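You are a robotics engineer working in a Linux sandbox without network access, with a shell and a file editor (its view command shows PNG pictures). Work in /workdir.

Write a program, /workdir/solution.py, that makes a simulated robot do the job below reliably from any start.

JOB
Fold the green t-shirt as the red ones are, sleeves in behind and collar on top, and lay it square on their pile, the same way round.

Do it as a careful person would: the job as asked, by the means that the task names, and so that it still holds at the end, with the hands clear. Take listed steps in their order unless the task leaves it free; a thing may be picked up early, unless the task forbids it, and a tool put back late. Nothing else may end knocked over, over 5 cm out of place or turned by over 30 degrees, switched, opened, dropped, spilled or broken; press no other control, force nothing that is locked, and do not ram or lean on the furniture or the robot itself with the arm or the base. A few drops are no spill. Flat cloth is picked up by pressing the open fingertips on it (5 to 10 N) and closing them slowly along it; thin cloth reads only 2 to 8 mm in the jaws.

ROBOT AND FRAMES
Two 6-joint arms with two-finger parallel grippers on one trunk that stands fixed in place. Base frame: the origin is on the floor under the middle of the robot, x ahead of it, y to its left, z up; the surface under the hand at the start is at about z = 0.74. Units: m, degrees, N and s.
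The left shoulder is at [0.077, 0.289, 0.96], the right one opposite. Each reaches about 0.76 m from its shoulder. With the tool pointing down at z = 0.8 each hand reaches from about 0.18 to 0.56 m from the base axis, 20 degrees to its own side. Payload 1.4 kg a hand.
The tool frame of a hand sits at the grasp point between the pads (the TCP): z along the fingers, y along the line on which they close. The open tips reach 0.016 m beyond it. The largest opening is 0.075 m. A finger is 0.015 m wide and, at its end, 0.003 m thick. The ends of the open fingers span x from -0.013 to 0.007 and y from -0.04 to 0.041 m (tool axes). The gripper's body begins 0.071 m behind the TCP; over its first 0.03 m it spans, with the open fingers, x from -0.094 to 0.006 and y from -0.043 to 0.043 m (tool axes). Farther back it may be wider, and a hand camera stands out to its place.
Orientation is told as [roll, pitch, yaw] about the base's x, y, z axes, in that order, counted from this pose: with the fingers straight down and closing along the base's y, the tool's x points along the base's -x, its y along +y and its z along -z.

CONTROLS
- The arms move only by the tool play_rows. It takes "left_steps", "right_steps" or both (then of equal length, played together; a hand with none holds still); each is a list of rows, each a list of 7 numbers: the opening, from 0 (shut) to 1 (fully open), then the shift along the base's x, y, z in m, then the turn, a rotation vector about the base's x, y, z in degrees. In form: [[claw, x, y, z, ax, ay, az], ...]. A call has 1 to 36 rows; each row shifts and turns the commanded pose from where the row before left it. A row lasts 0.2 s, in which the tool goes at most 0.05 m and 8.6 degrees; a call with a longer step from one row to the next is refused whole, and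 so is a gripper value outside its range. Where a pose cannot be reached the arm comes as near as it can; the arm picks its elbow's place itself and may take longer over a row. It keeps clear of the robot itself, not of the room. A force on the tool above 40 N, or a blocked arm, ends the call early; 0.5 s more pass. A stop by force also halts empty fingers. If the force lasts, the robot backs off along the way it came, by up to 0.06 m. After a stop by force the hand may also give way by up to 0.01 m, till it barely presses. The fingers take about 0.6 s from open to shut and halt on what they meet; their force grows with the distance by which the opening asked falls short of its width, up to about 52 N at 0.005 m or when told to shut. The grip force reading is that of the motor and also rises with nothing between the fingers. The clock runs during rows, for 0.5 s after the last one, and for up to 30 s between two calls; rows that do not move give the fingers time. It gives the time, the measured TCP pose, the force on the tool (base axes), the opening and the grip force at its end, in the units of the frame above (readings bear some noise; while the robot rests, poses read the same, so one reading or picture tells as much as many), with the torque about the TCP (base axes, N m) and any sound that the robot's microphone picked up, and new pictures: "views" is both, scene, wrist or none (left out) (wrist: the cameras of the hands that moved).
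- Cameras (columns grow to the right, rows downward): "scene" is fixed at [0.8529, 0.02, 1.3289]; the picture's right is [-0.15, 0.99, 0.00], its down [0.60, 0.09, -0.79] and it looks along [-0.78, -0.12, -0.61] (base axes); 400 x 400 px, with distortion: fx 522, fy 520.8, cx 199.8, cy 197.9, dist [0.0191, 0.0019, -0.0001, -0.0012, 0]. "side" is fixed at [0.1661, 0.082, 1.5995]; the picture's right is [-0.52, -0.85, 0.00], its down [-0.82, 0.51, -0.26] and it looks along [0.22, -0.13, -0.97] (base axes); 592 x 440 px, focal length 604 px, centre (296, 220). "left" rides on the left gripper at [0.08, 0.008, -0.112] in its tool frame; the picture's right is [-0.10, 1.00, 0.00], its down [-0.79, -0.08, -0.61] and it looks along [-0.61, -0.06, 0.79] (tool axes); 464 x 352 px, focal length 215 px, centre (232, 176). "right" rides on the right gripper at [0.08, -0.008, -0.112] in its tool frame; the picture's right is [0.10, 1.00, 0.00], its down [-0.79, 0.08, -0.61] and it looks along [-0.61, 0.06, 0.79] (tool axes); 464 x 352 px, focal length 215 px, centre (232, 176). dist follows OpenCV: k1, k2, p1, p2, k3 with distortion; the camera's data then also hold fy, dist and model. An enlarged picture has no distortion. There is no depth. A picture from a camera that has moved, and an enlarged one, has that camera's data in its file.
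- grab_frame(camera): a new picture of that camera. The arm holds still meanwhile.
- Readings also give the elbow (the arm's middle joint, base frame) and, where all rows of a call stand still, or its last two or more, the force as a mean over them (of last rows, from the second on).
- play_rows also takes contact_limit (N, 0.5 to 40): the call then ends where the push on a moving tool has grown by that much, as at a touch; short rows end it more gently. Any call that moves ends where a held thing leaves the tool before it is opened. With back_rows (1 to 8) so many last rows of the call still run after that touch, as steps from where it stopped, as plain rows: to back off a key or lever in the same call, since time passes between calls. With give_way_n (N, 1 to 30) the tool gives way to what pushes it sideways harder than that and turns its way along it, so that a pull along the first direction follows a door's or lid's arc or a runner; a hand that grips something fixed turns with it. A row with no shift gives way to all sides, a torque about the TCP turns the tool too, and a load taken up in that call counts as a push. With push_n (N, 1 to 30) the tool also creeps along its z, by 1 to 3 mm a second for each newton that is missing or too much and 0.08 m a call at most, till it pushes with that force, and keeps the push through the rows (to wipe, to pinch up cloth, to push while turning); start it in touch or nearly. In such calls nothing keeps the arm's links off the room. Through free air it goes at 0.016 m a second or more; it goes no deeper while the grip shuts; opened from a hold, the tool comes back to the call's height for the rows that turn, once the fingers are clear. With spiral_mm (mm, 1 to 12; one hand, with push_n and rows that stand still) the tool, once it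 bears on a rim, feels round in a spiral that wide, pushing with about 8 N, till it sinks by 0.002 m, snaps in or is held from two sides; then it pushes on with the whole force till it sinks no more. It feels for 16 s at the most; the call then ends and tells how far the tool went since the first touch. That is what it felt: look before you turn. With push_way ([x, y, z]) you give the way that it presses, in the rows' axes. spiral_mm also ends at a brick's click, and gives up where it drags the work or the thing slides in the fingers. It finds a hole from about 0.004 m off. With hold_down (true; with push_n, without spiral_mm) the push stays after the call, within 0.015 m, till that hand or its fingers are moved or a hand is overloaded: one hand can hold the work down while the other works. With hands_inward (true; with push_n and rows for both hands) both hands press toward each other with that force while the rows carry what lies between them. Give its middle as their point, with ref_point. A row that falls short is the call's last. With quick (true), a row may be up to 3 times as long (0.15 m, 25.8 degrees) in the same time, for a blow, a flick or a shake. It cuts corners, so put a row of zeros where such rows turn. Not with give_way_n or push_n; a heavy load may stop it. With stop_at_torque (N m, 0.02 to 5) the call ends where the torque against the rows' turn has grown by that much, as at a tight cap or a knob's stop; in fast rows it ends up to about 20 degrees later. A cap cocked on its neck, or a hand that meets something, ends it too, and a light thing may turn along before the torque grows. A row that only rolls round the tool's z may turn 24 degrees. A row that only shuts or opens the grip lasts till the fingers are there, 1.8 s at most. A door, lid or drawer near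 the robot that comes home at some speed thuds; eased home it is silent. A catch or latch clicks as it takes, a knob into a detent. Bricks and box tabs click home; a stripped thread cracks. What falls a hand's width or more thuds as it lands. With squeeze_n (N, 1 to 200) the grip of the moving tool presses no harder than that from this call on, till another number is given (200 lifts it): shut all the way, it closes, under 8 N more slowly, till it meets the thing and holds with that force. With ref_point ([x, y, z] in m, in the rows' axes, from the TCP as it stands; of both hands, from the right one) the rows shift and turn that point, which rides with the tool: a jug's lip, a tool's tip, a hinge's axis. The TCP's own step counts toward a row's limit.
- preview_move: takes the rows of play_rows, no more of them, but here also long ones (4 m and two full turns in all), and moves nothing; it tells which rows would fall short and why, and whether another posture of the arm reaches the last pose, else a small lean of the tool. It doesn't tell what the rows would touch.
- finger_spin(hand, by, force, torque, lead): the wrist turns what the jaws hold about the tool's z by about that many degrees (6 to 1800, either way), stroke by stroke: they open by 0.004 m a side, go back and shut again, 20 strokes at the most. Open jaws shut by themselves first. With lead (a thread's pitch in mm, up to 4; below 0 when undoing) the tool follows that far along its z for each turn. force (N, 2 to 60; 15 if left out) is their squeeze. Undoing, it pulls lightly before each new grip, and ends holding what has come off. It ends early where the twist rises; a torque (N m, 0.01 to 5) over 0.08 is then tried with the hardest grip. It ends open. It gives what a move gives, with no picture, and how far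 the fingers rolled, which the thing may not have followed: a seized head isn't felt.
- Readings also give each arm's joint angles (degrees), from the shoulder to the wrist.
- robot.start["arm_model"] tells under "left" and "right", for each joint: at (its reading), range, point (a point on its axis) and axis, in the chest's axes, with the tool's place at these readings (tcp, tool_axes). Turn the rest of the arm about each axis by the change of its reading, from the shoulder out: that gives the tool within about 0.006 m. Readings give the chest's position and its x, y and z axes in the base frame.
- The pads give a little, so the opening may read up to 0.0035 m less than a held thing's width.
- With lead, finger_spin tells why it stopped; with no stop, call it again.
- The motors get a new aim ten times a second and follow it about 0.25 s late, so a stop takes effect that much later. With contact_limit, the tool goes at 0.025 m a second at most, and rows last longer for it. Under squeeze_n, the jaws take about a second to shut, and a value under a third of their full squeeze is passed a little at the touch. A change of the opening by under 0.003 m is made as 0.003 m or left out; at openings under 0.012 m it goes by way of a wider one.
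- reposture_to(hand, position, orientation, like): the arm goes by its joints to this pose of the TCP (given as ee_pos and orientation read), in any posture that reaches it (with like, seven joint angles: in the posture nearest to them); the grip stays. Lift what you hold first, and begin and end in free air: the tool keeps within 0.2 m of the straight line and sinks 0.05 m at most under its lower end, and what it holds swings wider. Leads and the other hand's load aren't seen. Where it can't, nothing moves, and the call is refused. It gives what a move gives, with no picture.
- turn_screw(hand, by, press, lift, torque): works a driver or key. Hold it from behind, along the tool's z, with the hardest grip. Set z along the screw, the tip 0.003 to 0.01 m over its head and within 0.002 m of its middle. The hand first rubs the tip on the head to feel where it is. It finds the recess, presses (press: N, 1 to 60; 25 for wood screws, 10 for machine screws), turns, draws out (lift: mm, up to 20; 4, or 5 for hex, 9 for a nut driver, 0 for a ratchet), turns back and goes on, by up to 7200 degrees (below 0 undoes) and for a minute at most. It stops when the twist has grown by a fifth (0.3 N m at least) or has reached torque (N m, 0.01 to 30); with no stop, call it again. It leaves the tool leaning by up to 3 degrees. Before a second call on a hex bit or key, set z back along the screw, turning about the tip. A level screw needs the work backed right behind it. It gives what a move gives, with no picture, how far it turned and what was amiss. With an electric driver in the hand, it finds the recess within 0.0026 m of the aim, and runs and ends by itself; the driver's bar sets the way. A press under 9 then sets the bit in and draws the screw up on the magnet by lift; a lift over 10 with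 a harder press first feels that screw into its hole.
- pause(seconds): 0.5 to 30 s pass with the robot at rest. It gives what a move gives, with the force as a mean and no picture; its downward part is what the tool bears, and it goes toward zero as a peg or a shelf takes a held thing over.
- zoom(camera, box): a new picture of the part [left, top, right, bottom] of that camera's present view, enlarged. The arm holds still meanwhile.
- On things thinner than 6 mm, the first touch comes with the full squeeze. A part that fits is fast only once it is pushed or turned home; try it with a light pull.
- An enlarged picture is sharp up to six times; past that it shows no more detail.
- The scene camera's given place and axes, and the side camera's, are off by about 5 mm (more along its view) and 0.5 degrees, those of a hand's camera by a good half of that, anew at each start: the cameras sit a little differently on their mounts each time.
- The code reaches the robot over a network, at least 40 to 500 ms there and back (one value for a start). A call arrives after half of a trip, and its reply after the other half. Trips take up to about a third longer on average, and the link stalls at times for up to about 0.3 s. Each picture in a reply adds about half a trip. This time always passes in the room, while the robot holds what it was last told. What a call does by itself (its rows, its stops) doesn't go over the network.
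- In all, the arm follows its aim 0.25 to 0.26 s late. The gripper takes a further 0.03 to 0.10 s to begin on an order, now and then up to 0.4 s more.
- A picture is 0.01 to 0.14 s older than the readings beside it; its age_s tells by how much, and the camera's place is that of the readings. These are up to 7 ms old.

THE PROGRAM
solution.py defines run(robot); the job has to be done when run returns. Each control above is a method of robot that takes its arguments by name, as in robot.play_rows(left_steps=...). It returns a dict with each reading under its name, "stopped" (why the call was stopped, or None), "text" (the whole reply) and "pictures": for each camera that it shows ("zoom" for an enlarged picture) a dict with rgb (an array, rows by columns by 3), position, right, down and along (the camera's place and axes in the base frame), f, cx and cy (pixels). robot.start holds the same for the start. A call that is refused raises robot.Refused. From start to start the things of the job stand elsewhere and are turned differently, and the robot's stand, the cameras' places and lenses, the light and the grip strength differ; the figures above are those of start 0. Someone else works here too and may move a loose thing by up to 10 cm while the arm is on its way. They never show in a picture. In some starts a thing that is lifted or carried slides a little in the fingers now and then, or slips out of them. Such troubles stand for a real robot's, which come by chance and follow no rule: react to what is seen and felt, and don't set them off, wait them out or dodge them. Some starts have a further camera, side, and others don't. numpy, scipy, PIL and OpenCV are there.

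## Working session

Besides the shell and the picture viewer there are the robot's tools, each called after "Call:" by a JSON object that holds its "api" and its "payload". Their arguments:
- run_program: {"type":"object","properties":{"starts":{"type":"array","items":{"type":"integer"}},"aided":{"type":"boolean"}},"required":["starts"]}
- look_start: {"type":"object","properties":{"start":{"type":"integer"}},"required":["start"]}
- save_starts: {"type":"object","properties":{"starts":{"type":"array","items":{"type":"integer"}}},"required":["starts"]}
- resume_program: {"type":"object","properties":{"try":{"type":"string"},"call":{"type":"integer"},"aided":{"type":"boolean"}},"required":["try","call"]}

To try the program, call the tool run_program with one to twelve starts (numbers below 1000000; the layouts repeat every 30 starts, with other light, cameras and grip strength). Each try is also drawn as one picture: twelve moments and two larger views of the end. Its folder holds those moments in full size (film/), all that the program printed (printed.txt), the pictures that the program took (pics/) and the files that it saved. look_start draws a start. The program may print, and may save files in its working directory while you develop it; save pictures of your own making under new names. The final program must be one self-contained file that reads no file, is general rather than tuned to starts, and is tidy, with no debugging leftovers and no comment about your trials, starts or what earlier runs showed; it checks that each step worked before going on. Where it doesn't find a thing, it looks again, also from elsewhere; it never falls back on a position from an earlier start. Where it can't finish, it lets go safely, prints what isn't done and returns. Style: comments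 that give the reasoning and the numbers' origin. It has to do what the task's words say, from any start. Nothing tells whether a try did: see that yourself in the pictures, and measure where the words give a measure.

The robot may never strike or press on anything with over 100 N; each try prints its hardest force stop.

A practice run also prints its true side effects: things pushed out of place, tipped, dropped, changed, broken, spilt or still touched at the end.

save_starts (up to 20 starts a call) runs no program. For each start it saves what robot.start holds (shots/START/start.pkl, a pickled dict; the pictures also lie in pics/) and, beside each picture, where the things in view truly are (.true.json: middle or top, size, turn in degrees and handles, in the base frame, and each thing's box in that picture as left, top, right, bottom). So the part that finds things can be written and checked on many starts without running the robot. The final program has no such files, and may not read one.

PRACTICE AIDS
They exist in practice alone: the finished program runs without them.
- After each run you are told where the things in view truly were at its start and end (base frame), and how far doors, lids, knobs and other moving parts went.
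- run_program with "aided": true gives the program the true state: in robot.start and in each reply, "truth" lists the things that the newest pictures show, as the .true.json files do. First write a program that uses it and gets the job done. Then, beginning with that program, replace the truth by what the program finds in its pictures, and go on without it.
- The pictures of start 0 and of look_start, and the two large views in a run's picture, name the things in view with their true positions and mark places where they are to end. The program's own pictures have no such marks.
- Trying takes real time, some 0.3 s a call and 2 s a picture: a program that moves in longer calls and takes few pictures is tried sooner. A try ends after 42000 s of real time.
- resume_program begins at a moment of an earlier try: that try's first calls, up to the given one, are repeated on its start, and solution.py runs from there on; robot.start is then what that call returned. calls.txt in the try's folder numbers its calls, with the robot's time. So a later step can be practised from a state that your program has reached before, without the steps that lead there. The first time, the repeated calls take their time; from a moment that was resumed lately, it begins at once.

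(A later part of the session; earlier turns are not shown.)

```bash
cd /workdir && cat src/e_work.py exp/e6.py
```

```text
# ---------------------------------------------------------------- the work place

# Postures for the first look round: high, low and far, with the wrist turned
# each way, so that every joint's offset shows. They keep within 0.47 m of the
# robot's middle, since walls aren't known yet, and the hands 0.25 m apart.
LOOK_ROUND = np.array([
    [22, 10, 89, 79, 90, 6], [18, 24, 80, 70, 90, 30], [4, 10, 70, 85, 70, 100], [4, 30, 60, 86, 90, 110],
    [-10, 25, 70, 80, 65, 90], [-22, 8, 88, 82, 90, 35], [0, -11, 91, 80, 90, 0], [8, 40, 56, 60, 90, 0],
    [15, 22, 94, 60, 100, -35], [20, 10, 70, 85, 110, -70], [10, 20, 65, 85, 120, -90], [10, 30, 60, 86, 90, -110],
    [-15, 23, 76, 72, 90, -40], [20, 5, 88, 84, 90, 20]], float)
PARKED = np.array([-5, -5, 95, 80, 90, 0], float)      # high, drawn in, before its own shoulder
PRESS = 7           # N on the cloth, the middle of what the task names
HOVER = 0.1         # the fingertips travel this high, clear of a heap
OPENING = 0.6       # 45 mm, which gathers a small fold and not a bunch


class Outlooks:
    """The postures from which a hand can look at the table, to choose from."""

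    def __init__(self, rig, hand, sample):
        self.rig, self.hand, shapes = rig, hand, []
        for out, z in itertools.product((0.2, 0.28, 0.36, 0.44, 0.52), (0.92, 0.99, 1.06, 1.13)):
            q = rig.reach(hand, at(SHOULDER[hand] + [out, 0, 0], z), 0)
            wrists = [(90, 0), (90, 45), (90, -45), (90, 90), (90, -90), (65, 90), (115, -90), (45, 90), (135, -90)]
            shapes += [np.r_[0, q[1:4], wrist] for wrist in wrists if q is not None]
        p0, R0 = forward(hand, sample.q)
        poses = [forward(hand, q) for q in shapes]
        C = np.array([p + R @ R0.T @ (sample.C - p0) for p, R in poses]) - SHOULDER[hand]
        R = np.array([R @ R0.T @ sample.R for _, R in poses])
        swings = np.arange(-70, 71, 10)
        self.q = np.vstack([np.add(shapes, [swing, 0, 0, 0, 0, 0]) for swing in swings])
        self.C = np.vstack([C @ rz(-SIDE[hand] * swing).T for swing in swings]) + SHOULDER[hand]
        self.R = np.vstack([rz(-SIDE[hand] * swing) @ R for swing in swings])
        self.K = sample.K
        self.free = cv2.erode(cv2.fillPoly(np.ones_like(sample.free), [View.GRIPPER], 0), disc(14), borderValue=0)

    def best(self, xy, have, other):
        """The posture that adds most to how well the points are seen, and how well that is."""
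        sight = np.c_[xy, np.full(len(xy), TABLE)] - self.C[:, None]
        h = sight @ self.R @ self.K.T
        u, v = np.moveaxis((h[..., :2] / np.maximum(h[..., 2:], 0.01)).astype(int), -1, 0)
        well = self.free[v.clip(0, len(self.free) - 1), u.clip(0, self.free.shape[1] - 1)] * (h[..., 2] > 0)
        well = np.maximum(have, well * (0.5 + 0.5 / (1 + 2 * (sight[..., :2]**2).sum(2) / sight[..., 2]**2)))
        travel = np.abs(self.q - self.rig.aim[self.hand]).max(1)
        for k in np.argsort(travel / 3000 - well.mean(1)):
            if self.rig.allowed(self.hand, self.q[k]) and gap({self.hand: self.q[k], OTHER[self.hand]: other}) > 0.1:
                return self.q[k], well[k]
        raise Trouble("no place to look from")


class Bench:
    """The robot at its table: looking, pinching and carrying."""

    def __init__(self, robot):
        self.rig = rig = Rig(robot)
        views = []
        for q in LOOK_ROUND:
            rig.move({hand: [q] for hand in HANDS}, 0.45, {hand: 0 for hand in HANDS}, rest=1, views="wrist")
            views += rig.wrist_views()
        count = rig.calibrate(views + [rig.view(name) for name in ("scene", "side") if name in robot.start["pictures"]])
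        self.table = find_table(views)
        self.pile = find_pile(views, Grid((0.5, 0), (0.6, 1), 0.004), TABLE + 0.03)
        # A wall may stand at any side of the table but those which the robot reaches over.
        for k in range(4):
            normal = way(self.table.yaw + 90 * k)
            point = self.table.centre - normal * self.table.size[k % 2] / 2
            if min((SHOULDER[hand][:2] - point) @ normal for hand in HANDS) > 0.2:
                rig.walls.append((point, normal))
        self.outlooks = {hand: Outlooks(rig, hand, next(v for v in views if v.camera == hand)) for hand in HANDS}
        self.grid = Grid((0.45, 0), (0.42, 0.75), 0.003)
        self.top = TopView(views, self.grid, slant=1)
        trace("room", count, rig.shift, vars(self.table), vars(self.pile), views=views, x=rig.calibration.x, table=self.table, pile=self.pile)
        self.touch_table()

    def touch_table(self):
        """Pictures leave the fingertips' height some millimetres in doubt; a touch settles it."""
        rig, spots = self.rig, {}
        xy = self.grid.xy[::8, ::8].reshape(-1, 2).astype(float)
        room = np.minimum(self.table.depth(xy), -self.pile.depth(xy))
        room = np.minimum(room, norm(xy - self.top.outline.mean(0)) - 0.16)
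        for hand in HANDS:
            merit = np.minimum(room, 0.12) - 0.3 * norm(xy - SHOULDER[hand][:2] - [0.33, -0.08 * SIDE[hand]])
            merit[[any(norm(p - spot.xy) < 0.25 for spot in spots.values()) for p in xy]] = -9
            k = merit.argmax()
            spot = self.spot(hand, xy[k], heading(xy[k] - SHOULDER[hand][:2]))
            if spot and room[k] > 0.03:
                spots[hand] = spot
        rig.move({hand: [spot.above(HOVER), spot.above(0.025)] for hand, spot in spots.items()}, 0.35)
        rig.move({hand: [spot.above(-0.018)] for hand, spot in spots.items()}, 0.025, rest=1)
        for hand, spot in spots.items():
            miss = rig.tip(hand)[2] - rig.tip(hand, spot.above(0))[2]
            trace("touch", hand, spot.xy, spot.tilt, miss)
            rig.shift[hand][2] -= np.clip(miss, -0.015, 0.015)
        rig.move({hand: [spot.above(HOVER)] for hand, spot in spots.items()}, 0.35)

    def look(self, xy, hands=HANDS, tag="look"):
        """A top view of the shirt, from where the points xy are seen best."""
        rig, views, well = self.rig, [], np.zeros(len(xy))
        for _ in range(3):
            postures = dict(rig.aim, **{hand: PARKED for hand in hands})
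            for hand in hands:
                postures[hand], well = self.outlooks[hand].best(xy, well, postures[OTHER[hand]])
            rig.move({hand: [postures[hand]] for hand in hands}, 0.45, {hand: 0 for hand in hands}, 1, views="wrist")
            views += rig.wrist_views()
            if (well > 0).mean() > 0.95:
                break
        self.top = TopView(views, self.grid)
        trace(tag, len(views), round(self.top.area, 4), views=views, outline=self.top.outline, tips={h: rig.tip(h) for h in HANDS})
        return self.top

    def spot(self, hand, xy, yaw, z=TABLE, stray=90):
        """How a hand can stand on a point with its fingers closing across `yaw`, or
        up to `stray` off that; None if it can't. Beyond 42 degrees of tilt the
        camera would meet the table."""
        out, found = heading(xy - SHOULDER[hand][:2]), []
        for turn in sorted(np.arange(-stray, stray + 1, 15), key=abs):
            if found and abs(turn) > min(spot.cost for spot in found):
                break
            angle = out + wrap(yaw + turn - out, 180)
            tilt, _ = self.rig.least_tilt(hand, at(xy, z + 0.02), lambda tilt: level(angle, tilt), 0, 40)
            if tilt is not None:
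                spot = Spot(self.rig, hand, xy, z, angle, tilt + 2 * (tilt > 0), abs(turn) + 1.2 * tilt)
                found += [spot] * all(spot.above(height) is not None for height in (-0.02, 0, 0.02, HOVER))
        return min(found, key=lambda spot: spot.cost, default=None)

    def hover(self, spots, opening):
        """Goes over the spots. In free air the arms end within 6 mm of their aim; far more
        than that means the aim has been lost track of, and a way down would then be a blow."""
        rig = self.rig
        for _ in range(3):
            done = rig.move({hand: [spot.above(HOVER)] for hand, spot in spots.items()}, 0.45,
                            {hand: opening for hand in spots}, views="wrist")
            lost = [hand for hand in spots if norm(rig.lag(hand)) > 0.016]
            if done and not lost:
                return
            rig.aim.update({hand: rig.posture(hand) for hand in lost})
        raise Trouble("the hands don't get over the cloth")

    def pinch(self, spots, opening=OPENING, press=PRESS):
        """Presses the open fingertips on the cloth and closes them slowly along it."""
        rig = self.rig
        self.hover(spots, opening)
        rows = {}
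        for hand, spot in spots.items():
            # The last steps are short, since a touch at more than 3 cm/s is a knock.
            rows[hand] = [spot.above(height) for height in (0.06, 0.03, 0.015, 0.007, 0.002, -0.002)]
            push = strain(hand, rows[hand][-1], [0, 0, -press])
            rows[hand] += [rows[hand][-1] + share * push for share in [0.2, 0.5, *np.linspace(0.75, 1.1, 8)]]
        closing = np.r_[[1] * 9, 0.8, 0.6, 0.4, 0.2, 0, 0, 0] * opening
        rig.play(rows, {hand: closing for hand in spots})
        trace("pinched", {h: (rig.tip(h), s.xy, round(s.yaw), float(s.tilt), rig.width(h)) for h, s in spots.items()})
        return self.holding(spots)

    def holding(self, hands):
        return all(self.rig.width(hand) > 0.001 for hand in hands)

    def let_go(self, hands, away=None):
        """Opens, then draws the fingers up and off to the side."""
        rig, rows = self.rig, {}
        for hand in hands:
            p, R = rig.pose(hand, rig.aim[hand])
            side = at(away[hand], 0) if away else np.zeros(3)
            tilt = math.degrees(math.acos(min(1, -R[2, 2])))
            rows[hand] = [rig.reach(hand, p + share * side + [0, 0, rise], rig.yaw(hand), tilt)
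                          for share, rise in ((0, 0.001), (0, 0.002), (0.1, 0.004), (0.5, 0.015), (1, 0.04), (1, 0.08))]
            rows[hand] = [rig.aim[hand] if q is None else q for q in rows[hand]]
        rig.play(rows, {hand: OPENING for hand in hands})


class Spot:
    """A point for the fingertips, with the hand's stance over it."""

    def __init__(self, rig, hand, xy, z, yaw, tilt, cost):
        self.rig, self.hand, self.xy, self.z, self.yaw, self.tilt, self.cost = rig, hand, xy, z, yaw, tilt, cost

    def above(self, height):
        """The posture with the tips' lower corner (10 mm off their middle) so high above the point."""
        p = at(self.xy, self.z + height + 0.01 * math.sin(math.radians(self.tilt)))
        most = self.tilt if height <= 0.02 else self.tilt + 12
        return self.rig.least_tilt(self.hand, p, lambda tilt: level(self.yaw, tilt), self.tilt, most)[1]
def grasp(top,tip,inset):
    tip=top.outline[norm(top.outline-tip).argmin()]
    pts=top.grid.xy[top.shirt];near=pts[norm(pts-tip)<0.05]
    inward=unit(near.mean(0)-tip)
    return tip+inset*inward,heading(inward)
def band(a,b,half,step=0.05):
    d=unit(b-a);n=turned(d,90)
    return np.array([a+d*s+n*t for s in np.arange(0,norm(b-a)+1e-6,step) for t in np.linspace(-half,half,int(2*half/step)+1)])
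def trail(B,hand,y0,xn,shake):
    rig=B.rig;s=SIDE[hand];o=OTHER[hand]
    H=np.array([0.52,y0-s*0.13]);E=np.array([xn+0.05,y0+s*0.28]);d=unit(E-H)
    p=rig.tip(hand);rad=lambda p:heading(p-SHOULDER[hand][:len(p)])
    R=lambda p:rig.reach(hand,p,rad(p))
    if R(at(H,TABLE+0.53)) is None: H=H+0.05*d
    route=[rig.reach(hand,p+[0,0,0.08],rig.yaw(hand)),R(at((p[:2]+H)/2,TABLE+0.3)),R(at(H,TABLE+0.53))]
    path=rig.spaced({hand:route},0.35)[hand]
    if shake:
        lo=R(at(H+0.03*d,TABLE+0.45));path+=[lo,route[-1],lo,route[-1]]
    rig.play({hand:path+path[-1:]})
    trace('hung',hand,rig.width(hand));snap(rig,'hung',['scene'])
    if not B.holding([hand]): return None
    rig.move({hand:[R(at(H+(E-H)*k,TABLE+z)) for k,z in ((0.1,0.42),(0.25,0.3),(0.5,0.21),(0.75,0.15),(1,0.10))]},0.3)
    top=B.look(band(E+0.12*-d,E-0.5*d,0.13),[o],'trail')
    far=top.outline[(norm(top.outline-E)*((top.outline-E)@d<0)).argmax()]
    return far,norm(far-E)+0.04
def spread(B,y0,L,xn,drop):
    rig=B.rig
    turn=wrap(90-heading(rig.tip('left')-rig.tip('right')))
    yaws={h:rig.yaw(h) for h in HANDS}
    def Q(x,z,L,k=1): return {h:rig.reach(h,np.array([x,y0+SIDE[h]*L/2,z]),yaws[h]+k*turn) for h in HANDS}
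    up={h:rig.reach(h,at(rig.tip(h),max(rig.tip(h)[2],TABLE+0.07)),yaws[h]) for h in HANDS}
    xf=min(0.73,xn+drop+0.05);z=TABLE+drop+0.04
    mid=Q(0.5*(xf+(rig.tip('left')[0]+rig.tip('right')[0])/2),TABLE+0.25,L-0.05);hi=Q(xf,z,L)
    rig.move({h:[up[h],mid[h],hi[h]] for h in HANDS},0.3)
    for k in range(6):
        got=norm(rig.tip('left')-rig.tip('right'));want=L+0.03*k;trace('stretch',round(want,3),round(got,4),[rig.width(h) for h in HANDS])
        if want-got>0.022 or not B.holding(HANDS):break
        q=Q(xf,z,want+0.03);rig.move({h:[q[h]] for h in HANDS},0.1)
    if not B.holding(HANDS): return
    qs=[Q(xf+(xn-xf)*k,TABLE+0.012+(z-TABLE-0.012)*m,got+dl) for k,m,dl in ((0.05,0.88,0.01),(0.25,0.66,0.01),(0.5,0.42,0.01),(0.75,0.2,0.005),(0.92,0.06,0),(1,0,-0.005))]
    rig.move({h:[q[h] for q in qs] for h in HANDS},0.24)
@guarded
def run(robot):
    V=variant(robot);opening=(0.6,0.45,0.33)[V%3];inset=(0.018,0.013)[V//3%2];shake=V//6%2
    B=Bench(robot);rig=B.rig;trace('variant',opening,inset,shake)
    y0=float(np.clip(0,B.pile.centre[1]+0.42,B.table.corners()[:,1].max()-0.28));xn=max(0.245,B.table.corners()[:,0].min()+0.03)
    top=B.top;c=top.grid.xy[top.shirt].mean(0)
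    tip=top.outline[norm(top.outline-c).argmax()];trace('protrusion',tip,np.array(_TR[0]['own_corners'][2]))
    xy,yaw=grasp(top,np.array(_TR[0]['own_corners'][2][:2]),inset)
    sp=min([s for s in (B.spot(h,xy,yaw) for h in HANDS) if s],key=lambda s:s.cost+100*norm(xy-SHOULDER[s.hand][:2]))
    hand=sp.hand
    rig.move({OTHER[hand]:[PARKED]},0.45)
    if not B.pinch({hand:sp},opening): return
    far,L=trail(B,hand,y0,xn,shake)
    xy,yaw=grasp(B.top,far,inset)
    B.pinch({OTHER[hand]:B.spot(OTHER[hand],xy,yaw)},opening)
    spread(B,y0,L-0.02,xn,0.33);last='first'
    for n in range(4):
        B.let_go(HANDS)
        top=B.look(band(np.array([xn-0.04,y0]),np.array([xn+0.47,y0]),0.27),tag='laid')
        if n==3 or last=='SS' and n>=2: break
        K=np.array(_TR[0]['own_corners']+[_TR[0]['neck']])[:,:2]
        free=[norm(top.outline-k).min()<0.022 and np.sort(norm(K-k))[1]>0.05 for k in K]
        if last in('HH','SS'):
            up=unit(K[4]-K[:2].mean(0));lat=turned(up,90);w=(0.125,0.09)[V//12%2]
            P=[K[4]+lat*w*s-0.0*up for s in (1,-1)];last='SS'
        elif free[0] and free[1] and norm(K[0]-K[1])>0.15: P=K[:2];last='HH'
        elif free[2] and free[3]: P=K[2:4];last='sl'
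        else:
            c=[k for k,f in zip(K[:4],free) if f]
            if not c: c=[top.outline[top.outline[:,0].argmax()]]
            if len(c)<2: c.append(top.outline[norm(top.outline-c[0]).argmax()])
            P=max(itertools.combinations(c,2),key=lambda p:norm(p[0]-p[1]));last='any'
        G=[grasp(top,p,inset) for p in P];best=None
        for g in (G,G[::-1]):
            sp={h:B.spot(h,*x) for h,x in zip(HANDS,g)}
            if all(sp.values()):
                gp=min(gap({h:s.above(z) for h,s in sp.items()}) for z in (0,HOVER))
                if gp>0.01 and (best is None or g[0][0][1]>g[1][0][1]): best=sp
        trace('pair',last,P,free)
        if best is None: return
        B.pinch(best,opening)
        spread(B,y0,norm(G[0][0]-G[1][0]),xn,0.42 if last in('HH','SS') else 0.35)
def mock_hook(M,tag,a,d):
    if tag=='room': _TR[0]=dict(own_corners=[[.6,.14,0],[.6,-.14,0],[*M.shape[0],0],[.3,-.2,0]],neck=[.25,0,0])
    if tag=='hung': M.shape=np.array([[.5,0],[.46,.05],[.3,.2*SIDE[a[0]]],[.44,-.05]])
    if tag=='stretch': M.shape=np.array([[.26,.2],[.6,.14],[.6,-.14],[.26,-.2]])
```

```bash
cd /workdir && cat src/b_cal.py src/d_see.py
```

```text
# ---------------------------------------------------------------- pictures

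class Grid:
    """A raster on the table, seen from above with the robot at the bottom."""

    def __init__(self, centre, half, step):
        self.corner, self.step = np.asarray(centre, float)[:2] + half, step
        rows, cols = np.round(2 * np.broadcast_to(half, 2) / step).astype(int)
        self.shape = (rows, cols)
        self.xy = self.to_xy(np.dstack(np.meshgrid(np.arange(cols), np.arange(rows)))).astype(np.float32)

    def to_xy(self, px):
        return self.corner - np.asarray(px, float)[..., ::-1] * self.step

    def to_px(self, xy):
        return ((self.corner - np.asarray(xy, float)[..., :2]) / self.step)[..., ::-1]

    def look_up(self, image, xy):
        px = np.round(self.to_px(xy)).astype(int)
        return image[px[..., 1].clip(0, self.shape[0] - 1), px[..., 0].clip(0, self.shape[1] - 1)]

    def fill(self, polygon):
        mask = np.zeros(self.shape, np.uint8)
        return cv2.fillPoly(mask, [np.round(self.to_px(polygon) * 8).astype(np.int32)], 1, shift=3)


class View:
    """One picture with its camera. R and C (axes and place) are set by Calibration.place."""

    # Outline of the shut gripper in its own camera's picture, with some 10 px to spare.
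    GRIPPER = np.array([[232, 132], [315, 235], [375, 262], [385, 352], [80, 352], [85, 262], [150, 235]])

    def __init__(self, camera, picture, q=None):
        self.camera, self.q, self.rgb = camera, q, picture["rgb"]
        self.K = np.array([[picture["f"], 0, picture["cx"] - 0.5],
                           [0, picture.get("fy", picture["f"]), picture["cy"] - 0.5], [0, 0, 1]])
        if "dist" in picture:
            self.rgb = cv2.undistort(self.rgb, self.K, np.array(picture["dist"], float))
        self.R = self.read_R = np.array([picture["right"], picture["down"], picture["along"]]).T
        self.C = self.read_C = np.array(picture["position"])
        self.free = np.full(self.rgb.shape[:2], 255, np.uint8)
        if q is not None:
            cv2.fillPoly(self.free, [self.GRIPPER], 0)

    def hide(self, centres, radii):
        """Leaves out the parts of the picture that balls cover."""
        u, v = np.meshgrid(*(np.arange(2, side, 4) for side in self.free.shape[::-1]))
        rays = unit(np.dstack([u, v, np.ones_like(u)]) @ np.linalg.inv(self.K).T @ self.R.T)
        along = (rays @ (centres - self.C).T).clip(0)
        covered = (norm(centres - self.C)**2 - along**2 < (radii + 0.015)**2).any(2)
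        self.free[cv2.resize(covered.astype(np.uint8), self.free.shape[::-1]) > 0] = 0

    def warp(self, image, grid, z=TABLE):
        """The image laid onto the level plane at height z."""
        x, y = grid.corner - self.C[:2]
        A = np.array([[0, -grid.step, x], [-grid.step, 0, y], [0, 0, z - self.C[2]]])
        return cv2.warpPerspective(image, self.K @ self.R.T @ A, grid.shape[::-1],
                                   flags=cv2.INTER_LINEAR | cv2.WARP_INVERSE_MAP)

    def slant(self, grid):
        """Tangent of the angle between each cell's line of sight and the vertical."""
        return np.hypot(grid.xy[..., 0] - self.C[0], grid.xy[..., 1] - self.C[1]) / (self.C[2] - TABLE)

    def sees(self, grid, slant, z=TABLE):
        ahead = (grid.xy - self.C[:2]) @ self.R[:2, 2] + (z - self.C[2]) * self.R[2, 2] > 0
        return ahead & (self.warp(self.free, grid, z) > 250) & (self.slant(grid) < slant)

    def rays(self, xy):
        """Directions to points on the table, in the camera's axes."""
        return unit((np.c_[xy, np.full(len(xy), TABLE)] - self.C) @ self.R)

    def project(self, points):
        h = (np.asarray(points) - self.C) @ self.R @ self.K.T
        return h[..., :2] / h[..., 2:]


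def chroma(rgb):
    """Log green/red and green/blue, which shade leaves alone, and log brightness."""
    r, g, b = np.moveaxis(np.log(cv2.GaussianBlur(rgb, (0, 0), 0.7).astype(np.float32) + 3), -1, 0)
    return g - r, g - b, g


# ---------------------------------------------------------------- calibration

class Calibration:
    """Where the hands and cameras truly are, from how the pictures fit together.

    The joints read some degrees off, which is a few centimetres at the table.
    The unknowns x are found by Gauss-Newton steps so that lines of sight to
    the same feature meet and the wood's grain lies on the table's plane.
    """

    # Expected spread of the unknowns (degrees, m), after the task's figures.
    # Each arm: six joint offsets, its camera's turn and shift, its own shift.
    ARM = [0.8, 1, 1, 2.5, 1.5, 3] + [0.35] * 3 + [0.002] * 3 + [0.006] * 3
    FIXED = [0.5] * 3 + [0.005] * 3
    SPREAD = np.array(ARM * 2 + FIXED * 2 + [0.4] * 4)
    FIRST = {"left": 0, "right": 15, "scene": 30, "side": 36}
    SAG = 0.5                                   # degrees a joint gives at full stretch, to begin with
    HOME = np.array([30, 35, 85, 60, 90, 30])   # a posture in the middle of the work

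    def __init__(self):
        self.x = np.zeros(len(self.SPREAD))

    def offset(self, hand, q):
        """What has to be added to the joints' readings."""
        first = self.FIRST[hand]
        return self.x[first:first + 6] + np.r_[0, self.SAG + self.x[42:], 0] * lever(hand, q)

    def shift(self, hand):
        """The arm's shift as a whole. The TCP reads nearly right in mid-work whatever
        the joints' offsets are, so the shift is expected to make up for them there."""
        first = self.FIRST[hand]
        drift = forward(hand, self.HOME + self.x[first:first + 6])[0] - forward(hand, self.HOME)[0]
        return self.x[first + 12:first + 15] - drift

    def place(self, view):
        first = self.FIRST[view.camera] + (0 if view.q is None else 6)
        turn = Rotation.from_rotvec(self.x[first:first + 3], degrees=True).as_matrix()
        move = self.x[first + 3:first + 6]
        if view.q is None:
            view.R, view.C = turn @ view.read_R, view.read_C + move
        else:
            p0, R0 = forward(view.camera, view.q)
            p, R = forward(view.camera, view.q + self.offset(view.camera, view.q))
            view.R = R @ turn @ R0.T @ view.read_R
            view.C = p + self.shift(view.camera) + R @ (R0.T @ (view.read_C - p0) + move)
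        return view

    def jacobian(self, view):
        """The camera's turn and shift for one spread of each unknown."""
        x, first = self.x.copy(), self.FIRST[view.camera]
        R, C = self.place(view).R, view.C
        J = np.zeros((6, len(x)))
        for k in range(first, first + 6) if view.q is None else [*range(first, first + 15), 42, 43, 44, 45]:
            self.x = x.copy()
            self.x[k] += 0.01 * self.SPREAD[k]
            D = self.place(view).R @ R.T
            J[:, k] = np.r_[D[2, 1], D[0, 2], D[1, 0], view.C - C] / 0.01
        self.x = x
        self.place(view)
        return J

    def fit(self, views):
        """Returns how many pairs of sight lines meet within 3 mm."""
        matches = match_features([self.place(view) for view in views])
        for step, slack in enumerate([0.01, 0.006, 0.004, 0.003, 0.002, 0.002] + [0.0015] * 4):
            J = np.array([self.jacobian(view) for view in views])
            H, g, gaps = sight_line_terms(views, J, matches, slack)
            if step >= 7:   # the grain repeats every few cm, so it only helps from close by
                H, g = (a + b for a, b in zip((H, g), grain_terms(views, J)))
            self.x = self.x - np.linalg.solve(H + np.eye(len(g)), g + self.x / self.SPREAD) * self.SPREAD
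        for view in views:
            self.place(view)
        return int((np.abs(gaps) < 0.003).sum())


def match_features(views):
    """Rows of (view, view, ray, ray) for features seen twice. They are described in
    the top view, where they keep their size and turn from picture to picture."""
    grid = Grid((0.45, 0), (0.55, 0.9), 0.002)
    sift = cv2.SIFT_create(contrastThreshold=0.006, edgeThreshold=12)
    found = []
    for index, view in enumerate(views):
        seen = cv2.erode(view.sees(grid, 1.5).astype(np.uint8), np.ones((15, 15)))
        x, y, w, h = cv2.boundingRect(seen)
        if min(w, h) < 30:
            continue
        grey = np.log(view.warp(view.rgb, grid)[y:y + h, x:x + w].mean(2, dtype=np.float32) + 8)
        grey = cv2.GaussianBlur(grey, (0, 0), 1) - cv2.blur(grey, (61, 61))
        grey = (grey * 150 + 128).clip(0, 255).astype(np.uint8)
        upright = {key.pt: cv2.KeyPoint(*key.pt, key.size, 0, key.response, key.octave)
                   for key in sift.detect(grey, seen[y:y + h, x:x + w])}
        if len(upright) >= 5:
            keys, looks = sift.compute(grey, list(upright.values()))
            found.append((index, grid.to_xy(np.array([key.pt for key in keys]) + (x, y)), looks))
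    rows = [np.zeros((0, 8))]
    for (i, a, looks_a), (j, b, looks_b) in itertools.combinations(found, 2):
        unlike = np.sqrt(np.abs((looks_a**2).sum(1)[:, None] + (looks_b**2).sum(1) - 2 * looks_a @ looks_b.T))
        unlike[norm(a[:, None] - b) > 0.08] = 600       # farther apart than the readings can err
        partner = unlike.argmin(1)
        best, second = np.partition(unlike, 1, axis=1)[:, :2].T
        good = (best < 0.78 * second) & (best < 230) & (unlike.argmin(0)[partner] == np.arange(len(a)))
        if good.sum() >= 4:
            rows.append(np.c_[np.tile([i, j], (good.sum(), 1)),
                              views[i].rays(a[good]), views[j].rays(b[partner[good]])])
    return np.concatenate(rows)


def sight_line_terms(views, J, matches, slack):
    """Normal equations for the gaps between matched sight lines (Cauchy weights)."""
    R, C = np.array([v.R for v in views]), np.array([v.C for v in views])
    i, j = matches[:, :2].T.astype(int)
    a, b = np.einsum("nij,nj->ni", R[i], matches[:, 2:5]), np.einsum("nij,nj->ni", R[j], matches[:, 5:])
    sine, across, base = norm(np.cross(a, b)) + 1e-9, unit(np.cross(a, b)), C[j] - C[i]
    to_a = a * ((np.cross(base, b) * across).sum(1) / sine)[:, None]
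    to_b = b * ((np.cross(base, a) * across).sum(1) / sine)[:, None]
    gaps = (base * across).sum(1)
    slopes = (np.einsum("ni,nik->nk", np.c_[np.cross(to_b, across), across], J[j])
              - np.einsum("ni,nik->nk", np.c_[np.cross(to_a, across), across], J[i]))
    on_table = np.abs(C[i, 2] + to_a[:, 2] - TABLE - 0.03) < 0.07 + 5 * slack
    weight = (sine > 0.08) * on_table / (1 + (gaps / slack)**2) / 0.003**2
    return slopes.T @ (slopes * weight[:, None]), slopes.T @ (weight * gaps), gaps


def grain_terms(views, J):
    """Normal equations for how each view's wood grain differs from the mean of all."""
    grid = Grid((0.5, 0), (0.5, 0.9), 0.004)
    xy = grid.xy[::2, ::2].reshape(-1, 2)
    count, mean, samples = np.full((len(xy), 1), 1e-9), np.zeros((len(xy), 3)), []
    for view, J_view in zip(views, J):
        wood = view.sees(grid, 1.3) & (view.warp(colours(view)[..., 2], grid) > 0.98)
        cells = np.flatnonzero(cv2.erode(wood.astype(np.uint8), np.ones((13, 13)))[::2, ::2])
        if len(cells) < 100:
            continue
        grain = view.warp(np.log(view.rgb[..., 2] + np.float32(3)), grid)    # blue shows the grain best
        grain = cv2.GaussianBlur(grain, (0, 0), 1.3) - cv2.GaussianBlur(grain, (0, 0), 3.5)
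        grain = np.dstack([grain, *np.gradient(grain, -grid.step)])[::2, ::2].reshape(-1, 3)[cells]
        grain /= grain[:, 0].std()
        samples.append((view, J_view, cells, grain[:, 0]))
        count[cells] += 1
        mean[cells] += grain
    mean /= count
    slopes, mean_slopes = [], np.zeros((len(xy), J.shape[2]))
    for view, J_view, cells, _ in samples:
        sight, rise = np.c_[xy[cells], np.full(len(cells), TABLE)] - view.C, mean[cells, 1:]
        normal = np.c_[rise, -(rise * sight[:, :2]).sum(1) / sight[:, 2]]
        slopes.append(-np.c_[np.cross(sight, normal), normal] @ J_view)
        mean_slopes[cells] += slopes[-1] / count[cells]
    H, g = np.zeros((J.shape[2],) * 2), np.zeros(J.shape[2])
    for (_, _, cells, value), slope in zip(samples, slopes):
        miss, slope = value - mean[cells, 0], slope - mean_slopes[cells]
        weight = 0.3 / (1 + (miss / 0.5)**2)    # low, as neighbouring cells err together
        H += slope.T @ (slope * weight[:, None])
        g += slope.T @ (weight * miss)
    return H, g


# ---------------------------------------------------------------- seeing

def disc(radius):
    return cv2.getStructuringElement(cv2.MORPH_ELLIPSE, (2 * round(radius) + 1,) * 2)


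def colours(view):
    """Green cloth, red cloth, wood and white print. The bounds lie midway between the
    log green/red of red cloth (-0.9), of wood (-0.25) and of green cloth (0.4)."""
    green_red, green_blue, light = chroma(view.rgb)
    green = (green_red > 0.05) & (green_blue > 0.16)
    red = (green_red < -0.58) & (green_blue < 0.25)
    wood = (green_red > -0.55) & (green_red <= 0.05) & (green_blue > 0.24) & (light > 3.6)
    white = (green_red > -0.3) & (green_blue < 0.16) & (light > 4.6)
    return np.dstack([green, red, wood, white]).astype(np.float32)


def patch(mask, grid, gap):
    """The largest piece of a mask, with gaps and holes (the print) closed."""
    mask = cv2.morphologyEx(mask.astype(np.uint8), cv2.MORPH_OPEN, disc(1))
    mask = cv2.morphologyEx(mask, cv2.MORPH_CLOSE, disc(gap / 2 / grid.step))
    contours, _ = cv2.findContours(mask, cv2.RETR_EXTERNAL, cv2.CHAIN_APPROX_NONE)
    if not contours:
        return mask > 0, np.zeros((0, 2))
    contour = max(contours, key=cv2.contourArea)
    return cv2.fillPoly(np.zeros_like(mask), [contour], 1) > 0, grid.to_xy(contour[:, 0])


class TopView:
    """Several pictures laid onto one level plane. Steep and near ones count most, as they
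    misplace raised cloth least. Colours that are none of the known ones don't count."""

    def __init__(self, views, grid, z=TABLE + 0.003, slant=1.7):
        self.grid = grid
        votes, total = np.zeros(grid.shape + (4,), np.float32), np.zeros(grid.shape, np.float32)
        for view in views:
            weight = view.sees(grid, slant, z) / ((0.2 + view.slant(grid)**2) * (view.C[2] - z))**2
            votes += view.warp(colours(view), grid, z) * weight[..., None]
            total += weight
        known = votes[..., :3].sum(2)
        self.seen = total > 0
        self.green, self.red, self.wood = np.moveaxis(votes[..., :3] > 0.5 * known[..., None] + 1e-6, -1, 0)
        self.white = votes[..., 3] > 0.5 * total + 1e-6
        rim = cv2.dilate(self.green.astype(np.uint8), disc(0.012 / grid.step)) > 0
        self.shirt, self.outline = patch(self.green | self.white & rim, grid, 0.008)
        self.area = self.shirt.sum() * grid.step**2


class Box:
    """A rectangle on the table; `size` is along `yaw` and across it."""

    def __init__(self, centre, yaw, size):
        self.centre, self.yaw, self.size = np.asarray(centre, float), yaw, np.asarray(size, float)

    def local(self, xy):
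        return turned(np.asarray(xy)[..., :2] - self.centre, -self.yaw)

    def world(self, uv):
        return turned(uv, self.yaw) + self.centre

    def depth(self, xy):
        """How far inside the points lie; below 0 outside."""
        return (self.size / 2 - np.abs(self.local(xy))).min(-1)

    def corners(self):
        return self.world(np.array([[1, 1], [1, -1], [-1, -1], [-1, 1]]) * self.size / 2)


def best_run(values):
    """First and last-plus-one index of the stretch with the greatest sum, and that sum."""
    total = np.r_[0, np.cumsum(values)]
    gain = total - np.minimum.accumulate(total)
    end = int(gain.argmax())
    return int(total[:end + 1].argmin()), end, gain[end]


def find_table(views):
    """The rectangle on which nearly all views agree to see wood or cloth. The floor has
    a like colour, but lies lower, so that the views disagree about it."""
    grid = Grid((0.5, 0), 1.1, 0.008)
    votes, total = np.zeros(grid.shape, np.float32), np.zeros(grid.shape, np.float32)
    for view in views:
        seen = view.sees(grid, 3)
        votes += view.warp(colours(view)[..., :3].sum(2), grid) * seen
        total += seen
    score = cv2.morphologyEx(votes / (total + 0.01), cv2.MORPH_CLOSE, disc(3)) - 0.85
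    middle, found = (np.array(grid.shape) - 1) / 2, []
    for yaw in range(-45, 45):
        upright = cv2.warpAffine(score, cv2.getRotationMatrix2D(middle, -yaw, 1), grid.shape, borderValue=-1)
        left, right, _ = best_run(np.maximum(upright, -0.03).sum(0))
        for _ in range(2):
            top, bottom, _ = best_run(upright[:, left:right].sum(1))
            left, right, gain = best_run(upright[top:bottom].sum(0))
        centre = (middle - np.array([top + bottom - 1, left + right - 1]) / 2) * grid.step
        found.append((gain, yaw, centre, np.array([bottom - top, right - left]) * grid.step))
    _, yaw, centre, size = max(found, key=lambda fit: fit[0])
    return Box(grid.to_xy(middle) + turned(centre, yaw), yaw, size)


def find_pile(views, grid, z):
    """The red pile as a Box whose yaw points to the collars, or None."""
    top = TopView(views, grid, z, 2.5)
    mask, outline = patch(top.red, grid, 0.03)
    if mask.sum() * grid.step**2 < 0.02:
        return None
    _, size, angle = cv2.minAreaRect(outline.astype(np.float32))
    pile = Box(outline.mean(0), angle + 90 * (size[1] > size[0]), (0, 0))
    # The outermost hundredth on each side is left out, as rounded corners and fringes lie there.
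    low, high = np.percentile(pile.local(grid.xy[mask]), [1, 99], axis=0)
    pile = Box(pile.world((low + high) / 2), pile.yaw, (high - low) / 0.98)
    # The print is on the chest, below the collar, and runs on round the fold.
    printed = pile.local(grid.xy[(pile.depth(grid.xy) > 0.012) & mask & ~top.red])
    if len(printed) and printed[:, 0].mean() > 0:
        pile.yaw += 180
    pile.yaw = wrap(pile.yaw)
    return pile
```

```bash
cd /workdir && cat tools/dev.py tools/mock.py tools/mk.sh tools/lib.py tools/tops.py tools/sheet.py; ls runs | head -80; ls v data
```

```text
# ======================= development harness (not part of the final program)
import time, pickle, os, traceback
cv2.setNumThreads(1)
np.set_printoptions(precision=3, suppress=True, linewidth=200)
_T0 = time.time()
_N = [0]
def log(*a):
    with open('log.txt', 'a') as f: print(*a, file=f)
def _plain(v):
    if isinstance(v, dict): return {k: _plain(x) for k, x in v.items()}
    if isinstance(v, (list, tuple)): return [_plain(x) for x in v]
    if type(v).__module__ in ('numpy', 'builtins') : return v
    return {'__cls__': type(v).__name__, **{k: _plain(x) for k, x in vars(v).items() if k not in ('robot', 'xy', 'reply')}}
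def trace(tag, *a, **data):
    log('   #', tag, *a)
    if data:
        with open(f'tr_{_N[0]:03d}_{tag}.pkl', 'wb') as f: pickle.dump(_plain(dict(data, truth=_TR[0], call=_N[0])), f)
_TR = [None]
class Recorder:
    def __init__(s, robot): s._r = robot; s.start = robot.start; s.Refused = robot.Refused; s._truth(robot.start)
    def _truth(s, r):
        for t in r.get('truth') or []:
            if 'green' in t['name'] and t != _TR[0]:
                _TR[0] = t; log('   T', {k: t.get(k) for k in ('own_corners', 'neck', 'lies_open', 'top_z')})
    def __getattr__(s, name):
        def call(**kw):
            r = getattr(s._r, name)(**kw); _N[0] += 1
            o = f"{_N[0]} [{r.get('time', 0):.1f}|{time.time()-_T0:.0f}] {name}"
            if name == 'play_rows':
                for h in HANDS:
                    if h + '_steps' in kw: o += f" {h[0]}{len(kw[h+'_steps'])}:{np.array(r[h+'_ee_pos'])} F{r[h+'_ft_force']} w{r[h+'_gripper_width']}"
            for k, v in r.items():
                if k not in ('stopped', 'text', 'time', 'pictures', 'truth', 'chest position', 'chest axes', 'arm_model', 'stops so far', 'taken') and not k.startswith(('left_', 'right_')) and 'joints allow' not in k: o += f' |!! {k}: {v}'
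            if r.get('stopped'): o += ' STOPPED'
            log(o); s._truth(r)
            return r
        return call

def snap(rig,tag,cams=('scene','side')):
    for c in cams:
        if c in rig.robot.start['pictures']:
            cv2.imwrite(f's_{_N[0]:03d}_{tag}_{c}.jpg',rig.robot.grab_frame(camera=c)['pictures'][c]['rgb'][...,::-1])
def variant(robot):
    p=robot.start['left_ee_pos']
    m=re.search(r'start(\d+)',os.getcwd())
    return int(m.group(1)) if m else int(round(abs(p[0])*1e4+abs(p[1])*1e4))
def guarded(f):
    def run(robot):
        try: f(Recorder(robot))
        except Exception as e:
            log(traceback.format_exc());print('EXC',repr(e)[:80])
    return run
# kinematic stand-in for the robot: catches crashes, refused rows and unreachable poses. usage: mock.py room_id
import sys,os,shutil
src=open('/workdir/solution.py').read()
os.makedirs('/tmp/mock',exist_ok=True);shutil.rmtree('/tmp/mock');os.makedirs('/tmp/mock');os.chdir('/tmp/mock')
exec(compile(src,'/workdir/solution.py','exec'))
Calibration.SAG=0;Calibration.fit=lambda s,v:([s.place(x) for x in v],1000)[1]
LAY={'0':((0.41,-0.431),0,(0.44,0.03)),'2':((0.51,-0.73),0,(0.47,-0.3)),'9':((0.36,-0.48),0,(0.33,-0.03)),'27':((0.46,-0.73),0,(0.48,-0.35)),
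 '10':((0.126,-0.595),-45,(0.39,-0.32)),'16':((0.725,-0.08),45,(0.45,0.225)),'25':((0.80,-0.15),45,(0.54,0.12)),'20':((0.731,0.41),90,(0.32,0.36))}
class Mock:
    class Refused(Exception): pass
    def __init__(s,lay):
        c,yaw,heap=LAY[lay];s.pile=Box(c,yaw,(0.229,0.189));s.table=Box(s.pile.world([0.185,0.35]),yaw,(0.8,1.12))
        s.g=Grid((0.5,0),1.2,0.003);s.shape=np.array([[.1,0],[.05,.09],[-.04,.11],[-.12,.02],[-.08,-.07],[.04,-.12]])+heap
        s.cmd={h:forward(h,np.array([30,15,85,78,90,30.])) for h in HANDS};s.w={h:0.075 for h in HANDS};s.t=0;s.hold={h:0 for h in HANDS};s.paint();s.start=s.reply(HANDS)
    def paint(s):
        im=np.zeros(s.g.shape+(3,),np.uint8)+np.uint8([120,118,115]);im[s.g.fill(s.table.corners())>0]=(200,160,105)
        im[s.g.fill(s.pile.corners())>0]=(150,55,55);im[s.g.fill(Box(s.pile.world([-.04,0]),s.pile.yaw,(.09,.03)).corners())>0]=(220,220,215)
        im[s.g.fill(s.shape)>0]=(60,92,60)
        if getattr(s,'print_',None) is not None: im[s.g.fill(s.print_)>0]=(220,220,215)
        s.im=im
    def actual(s,h):
        p,R=s.cmd[h];low=(p+R@TIP)[2]-0.01*math.hypot(R[0,2],R[1,2])
        return p+[0,0,max(0,TABLE-low)],R
    def pic(s,h):
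        p,R=s.actual(h);k=SIDE[h]
        along=unit(R@[-0.61,-0.06*k,0.79]);right=unit(R@[-0.1*k,1,0]);right=unit(right-along*(right@along));down=np.cross(along,right)
        C=p+R@[0.08,0.008*k,-0.112];K=np.array([[215,0,231.5],[0,215,175.5],[0,0,1]]);x,y=s.g.corner-C[:2]
        A=np.array([[0,-s.g.step,x],[-s.g.step,0,y],[0,0,TABLE-C[2]]])
        rgb=cv2.warpPerspective(s.im,K@np.array([right,down,along])@A,(464,352))
        return dict(rgb=rgb,position=C,right=right,down=down,along=along,f=215,cx=232,cy=176)
    def reply(s,cams=()):
        r=dict(time=s.t,stopped=None,text='',pictures={h:s.pic(h) for h in cams})
        for h in HANDS:
            p,R=s.actual(h);q=inverse(h,p,R)
            r[h+'_ee_pos']=p;r[h+'_joint angles']=np.insert(q,2,0);r[h+'_gripper_width']=s.w[h];r[h+'_ft_force']=[0,0,0]
        return r
    def grab_frame(s,camera): return s.reply([camera])
    def pause(s,seconds): s.t+=seconds;return s.reply()
    def play_rows(s,views='none',quick=False,**kw):
        st={h:np.array(kw[h+'_steps']) for h in HANDS if h+'_steps' in kw};n={len(v) for v in st.values()};assert len(n)==1;n=n.pop();assert 1<=n<=36
        for i in range(n):
            for h,v in st.items():
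                r=v[i];m=3 if quick else 1;assert 0<=r[0]<=1 and norm(r[1:4])<=0.05*m and norm(r[4:])<=8.6*m,r
                p,R=s.cmd[h];s.cmd[h]=(p+r[1:4],Rotation.from_rotvec(r[4:],degrees=True).as_matrix()@R)
                q=inverse(h,*s.cmd[h])
                if q is None or (q<LOW-.01).any() or (q>HIGH+.01).any(): print('!! out of range',h,i,q,s.cmd[h][0])
                if r[0]>0.05: s.w[h]=r[0]*0.075;s.hold[h]=0
                elif s.w[h]>0.004: s.hold[h]=s.cmd[h][0][2]<0.83;s.w[h]=0.003*s.hold[h]
                c,rad=body(h,inverse(h,*s.actual(h)))
                if (c[7:,2]-rad[7:]).min()<TABLE-0.012: print('!! low',h,(c[:,2]-rad).round(3))
            g=gap({h:inverse(h,*s.actual(h)) for h in HANDS})
            if g<0.01: print('!! arms near',round(g,3),_N[0],i)
        s.t+=n*0.2+0.6
        return s.reply(list(st) if views!='none' else ())
M=Mock(sys.argv[1])
_tr=trace
def trace(tag,*a,**d):
    _tr(tag,*a)
    if 'mock_hook' in globals(): mock_hook(M,tag,a,d);M.paint()
try: run(M)
finally:
    if len(sys.argv)>2: print(open('log.txt').read())
    print('time',M.t,'calls',_N[0],'cpu',time.process_time())
#!/bin/bash
# usage: mk.sh exp/file.py   (dev build: src/*.py + harness + experiment)
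cd /workdir; (echo "import os;os.environ['OPENBLAS_NUM_THREADS']='1'"; cat src/*.py tools/dev.py "$@") > solution.py; python3 -c "import ast;ast.parse(open('solution.py').read())"; date
import os,glob,pickle,sys
os.environ['OPENBLAS_NUM_THREADS']='1'
for _f in sorted(glob.glob('/workdir/src/*.py')): exec(compile(open(_f).read(),_f,'exec'))
sys.path.insert(0,'/workdir/tools')
from sheet import sheet
np.set_printoptions(precision=3,suppress=True,linewidth=200)
def log(*a): print(*a)
def trace(*a,**k): pass
def revive(v):
        d={k:revive(x) for k,x in v.items()}
        if '__cls__' in d:
            c=globals().get(d.pop('__cls__'))
            if c is None: return d
            o=c.__new__(c);o.__dict__.update(d)
            if c is Grid: o.xy=o.to_xy(np.dstack(np.meshgrid(np.arange(o.shape[1]),np.arange(o.shape[0])))).astype(np.float32)
            return o
        return d
    if isinstance(v,list): return [revive(x) for x in v]
    return v
def load(f): return revive(pickle.load(open(f,'rb')))
# usage: tops.py out cols width glob...  : top-view mosaics of trace files with outline and truth
exec(open('/workdir/tools/lib.py').read())
def mosaic(views,g,z=TABLE+0.003):
    acc=np.zeros(g.shape+(3,),np.float32);W=np.zeros(g.shape,np.float32)
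    for v in views:
        w=v.sees(g,2.2,z)/((0.2+v.slant(g)**2)*(v.C[2]-z))**4
        wood=colours(v)[...,2]>0
        gain=np.float32([215,170,115])/np.median(v.rgb[wood],axis=0) if wood.sum()>500 else 1
        acc+=v.warp(v.rgb,g,z)*gain*w[...,None];W+=w
    return (acc/(W[...,None]+1e-9)).clip(0,255).astype(np.uint8)[...,::-1].copy()
def draw(f,centre=None,half=(0.3,0.36),step=0.0018):
    d=load(f);views=d['views']
    o=d.get('outline')
    if centre is None: centre=(o.max(0)+o.min(0))/2 if o is not None and len(o) else (0.42,0)
    g=Grid(centre,half,step);im=mosaic(views,g);P=lambda p:tuple(np.round(g.to_px(p)).astype(int).tolist())
    for x in np.arange(0,1,0.1):
        for y in np.arange(-1,1,0.1): cv2.circle(im,P([x,y]),2 if abs(y)<1e-6 and abs(x-.4)<1e-6 else 1,(60,60,60),-1)
    if o is not None and len(o): cv2.polylines(im,[np.round(g.to_px(o)).astype(np.int32)],True,(255,255,0),1)
    t=d.get('truth')
    if t:
        for k,p in enumerate(t['own_corners']): cv2.circle(im,P(p),4,(0,0,255) if k<2 else (255,0,0),2)
        cv2.circle(im,P(t['neck']),4,(255,0,255),2)
    for h,p in d.get('tips',{}).items():
        if p[2]<0.95: cv2.drawMarker(im,P(p),(0,255,255),0,10,2)
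    for poly in d.get('lines',[]): cv2.polylines(im,[np.round(g.to_px(poly)).astype(np.int32)],False,(0,255,255),1)
    for p in d.get('marks',[]): cv2.drawMarker(im,P(p),(255,255,255),1,8,1)
    return im
if __name__=='__main__':
    fs=[f for a in sys.argv[4:] for f in sorted(glob.glob(a))]
    sheet([draw(f) for f in fs],sys.argv[1],int(sys.argv[2]),int(sys.argv[3]),[f.split('start')[1].replace('tr_','')[:-4] for f in fs])
import sys,cv2,numpy as np
def sheet(files,out,cols,w,labels=None):
    ims=[]
    for i,f in enumerate(files):
        im=cv2.imread(f) if isinstance(f,str) else f
        h=int(round(im.shape[0]*w/im.shape[1]))
        im=cv2.resize(im,(w,h),interpolation=cv2.INTER_AREA if w<im.shape[1] else cv2.INTER_CUBIC)
        if labels is not None:
            cv2.putText(im,str(labels[i]),(3,14),0,0.45,(0,0,0),3);cv2.putText(im,str(labels[i]),(3,14),0,0.45,(255,255,255),1)
        ims.append(im)
    H=max(i.shape[0] for i in ims)
    rows=(len(ims)+cols-1)//cols
    S=np.zeros((rows*H,cols*w,3),np.uint8)
    for i,im in enumerate(ims):
        S[(i//cols)*H:(i//cols)*H+im.shape[0],(i%cols)*w:(i%cols+1)*w]=im
    cv2.imwrite(out,S)
if __name__=='__main__':
    out,cols,w=sys.argv[1],int(sys.argv[2]),int(sys.argv[3])
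    fs=sys.argv[4:]
    sheet(fs,out,cols,w,[ '/'.join(f.split('/')[-3::2]) if len(f.split('/'))>2 else f for f in fs])
002_start1
004_start0
005_start15
006_start0
006_start12
006_start29
006_start3
007_start0
007_start10
007_start15
007_start16
007_start2
007_start20
007_start21
007_start25
007_start27
007_start9
008_start0
008_start12
008_start15
008_start29
009_start0
009_start1
009_start12
009_start15
009_start2
009_start21
009_start27
009_start29
009_start3
009_start4
009_start5
009_start9
data:
room_0.pkl
room_10.pkl
room_100.pkl
room_112.pkl
room_115.pkl
room_129.pkl
room_15.pkl
room_16.pkl
room_2.pkl
room_20.pkl
room_21.pkl
room_25.pkl
room_27.pkl
room_9.pkl

v:
a.jpg
b.jpg
scene.jpg
side.jpg
```

```bash
cd /workdir && python3 tools/sheet.py v/a.jpg 2 600 start0/pics/000_scene.png start0/pics/000_side.png && cat shots/0/pics/*scene*.true.json | head -80; python3 tools/mock.py 0 v 2>&1 | tail -40
```

```text
{"time_s": 0.0, "things": [{"name": "green t-shirt", "centre": [0.445, 0.033, 0.767], "corners": [[0.327, 0.019, 0.742], [0.502, -0.09, 0.758], [0.547, 0.026, 0.746], [0.416, 0.17, 0.742]], "top_z": 0.816, "own_corners": [[0.434, 0.119, 0.742], [0.435, 0.077, 0.742], [0.497, -0.016, 0.741], [0.393, 0.094, 0.751]], "lies_open": 0.24, "neck": [0.438, 0.127, 0.743], "box": [153, 292, 363, 403]}, {"name": "folded red t-shirt", "centre": [0.41, -0.431, 0.771], "size": [0.189, 0.229, 0.021], "yaw": -89.0, "tilt": 0, "foot_top_z": [0.761, 0.782], "box": [-6, 239, 13, 279]}, {"name": "folded red t-shirt", "centre": [0.42, -0.427, 0.75], "size": [0.189, 0.229, 0.021], "yaw": -91.0, "tilt": 0, "foot_top_z": [0.738, 0.762], "box": [-6, 255, 19, 304]}]}21 [34.2|2] play_rows l14:[ 0.508 -0.119  1.268] F[0, 0, 0] w0.003
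   # hung left 0.003
22 [37.0|2] play_rows l11:[0.292 0.28  0.856] F[0, 0, 0] w0.003
23 [38.8|2] play_rows r6:[ 0.446 -0.081  1.232] F[0, 0, 0] w0.0
   # trail 1 0.0125
24 [41.0|2] play_rows r8:[ 0.444 -0.033  0.856] F[0, 0, 0] w0.03375
25 [44.8|2] play_rows r16:[ 0.433 -0.037  0.756] F[0, 0, 0] w0.003
   # pinched {'right': (array([ 0.433, -0.034,  0.74 ]), array([ 0.444, -0.03 ]), 80, 0.0, np.float64(0.003))}
26 [47.4|2] play_rows l10:[0.611 0.193 1.118] F[0, 0, 0] w0.003 r10:[ 0.612 -0.194  1.119] F[0, 0, 0] w0.003
   # stretch 0.379 0.379 [np.float64(0.003), np.float64(0.003)]
27 [48.2|2] play_rows l1:[0.611 0.208 1.118] F[0, 0, 0] w0.003 r1:[ 0.612 -0.209  1.119] F[0, 0, 0] w0.003
   # stretch 0.409 0.409 [np.float64(0.003), np.float64(0.003)]
28 [49.0|2] play_rows l1:[0.611 0.223 1.118] F[0, 0, 0] w0.003 r1:[ 0.612 -0.224  1.119] F[0, 0, 0] w0.003
   # stretch 0.439 0.439 [np.float64(0.003), np.float64(0.003)]
29 [49.8|2] play_rows l1:[0.611 0.237 1.118] F[0, 0, 0] w0.003 r1:[ 0.612 -0.238  1.119] F[0, 0, 0] w0.003
   # stretch 0.469 0.469 [np.float64(0.003), np.float64(0.003)]
30 [50.6|2] play_rows l1:[0.611 0.252 1.118] F[0, 0, 0] w0.003 r1:[ 0.612 -0.253  1.12 ] F[0, 0, 0] w0.003
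   # stretch 0.499 0.499 [np.float64(0.003), np.float64(0.003)]
31 [51.4|2] play_rows l1:[0.611 0.267 1.118] F[0, 0, 0] w0.003 r1:[ 0.612 -0.268  1.12 ] F[0, 0, 0] w0.003
   # stretch 0.529 0.529 [np.float64(0.003), np.float64(0.003)]
32 [52.2|2] play_rows l1:[0.611 0.281 1.118] F[0, 0, 0] w0.003 r1:[ 0.612 -0.282  1.12 ] F[0, 0, 0] w0.003
Traceback (most recent call last):
  File "/workdir/solution.py", line 903, in run
    try: f(Recorder(robot))
         ~^^^^^^^^^^^^^^^^^
  File "/workdir/solution.py", line 963, in run
    spread(B,y0,L-0.02,xn,0.33);last='first'
    ~~~~~~^^^^^^^^^^^^^^^^^^^^^
  File "/workdir/solution.py", line 947, in spread
    rig.move({h:[q[h] for q in qs] for h in HANDS},0.24)
    ~~~~~~~~^^^^^^^^^^^^^^^^^^^^^^^^^^^^^^^^^^^^^^^^^^^^
  File "/workdir/solution.py", line 551, in move
    postures = {hand: path + path[-1:] * rest for hand, path in self.spaced(routes, speed).items()}
                                                                ~~~~~~~~~~~^^^^^^^^^^^^^^^
  File "/workdir/solution.py", line 534, in spaced
    raise Trouble("a place on the way is out of reach")
Trouble: a place on the way is out of reach


time 52.19999999999998 calls 32 cpu 2.189392688
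```

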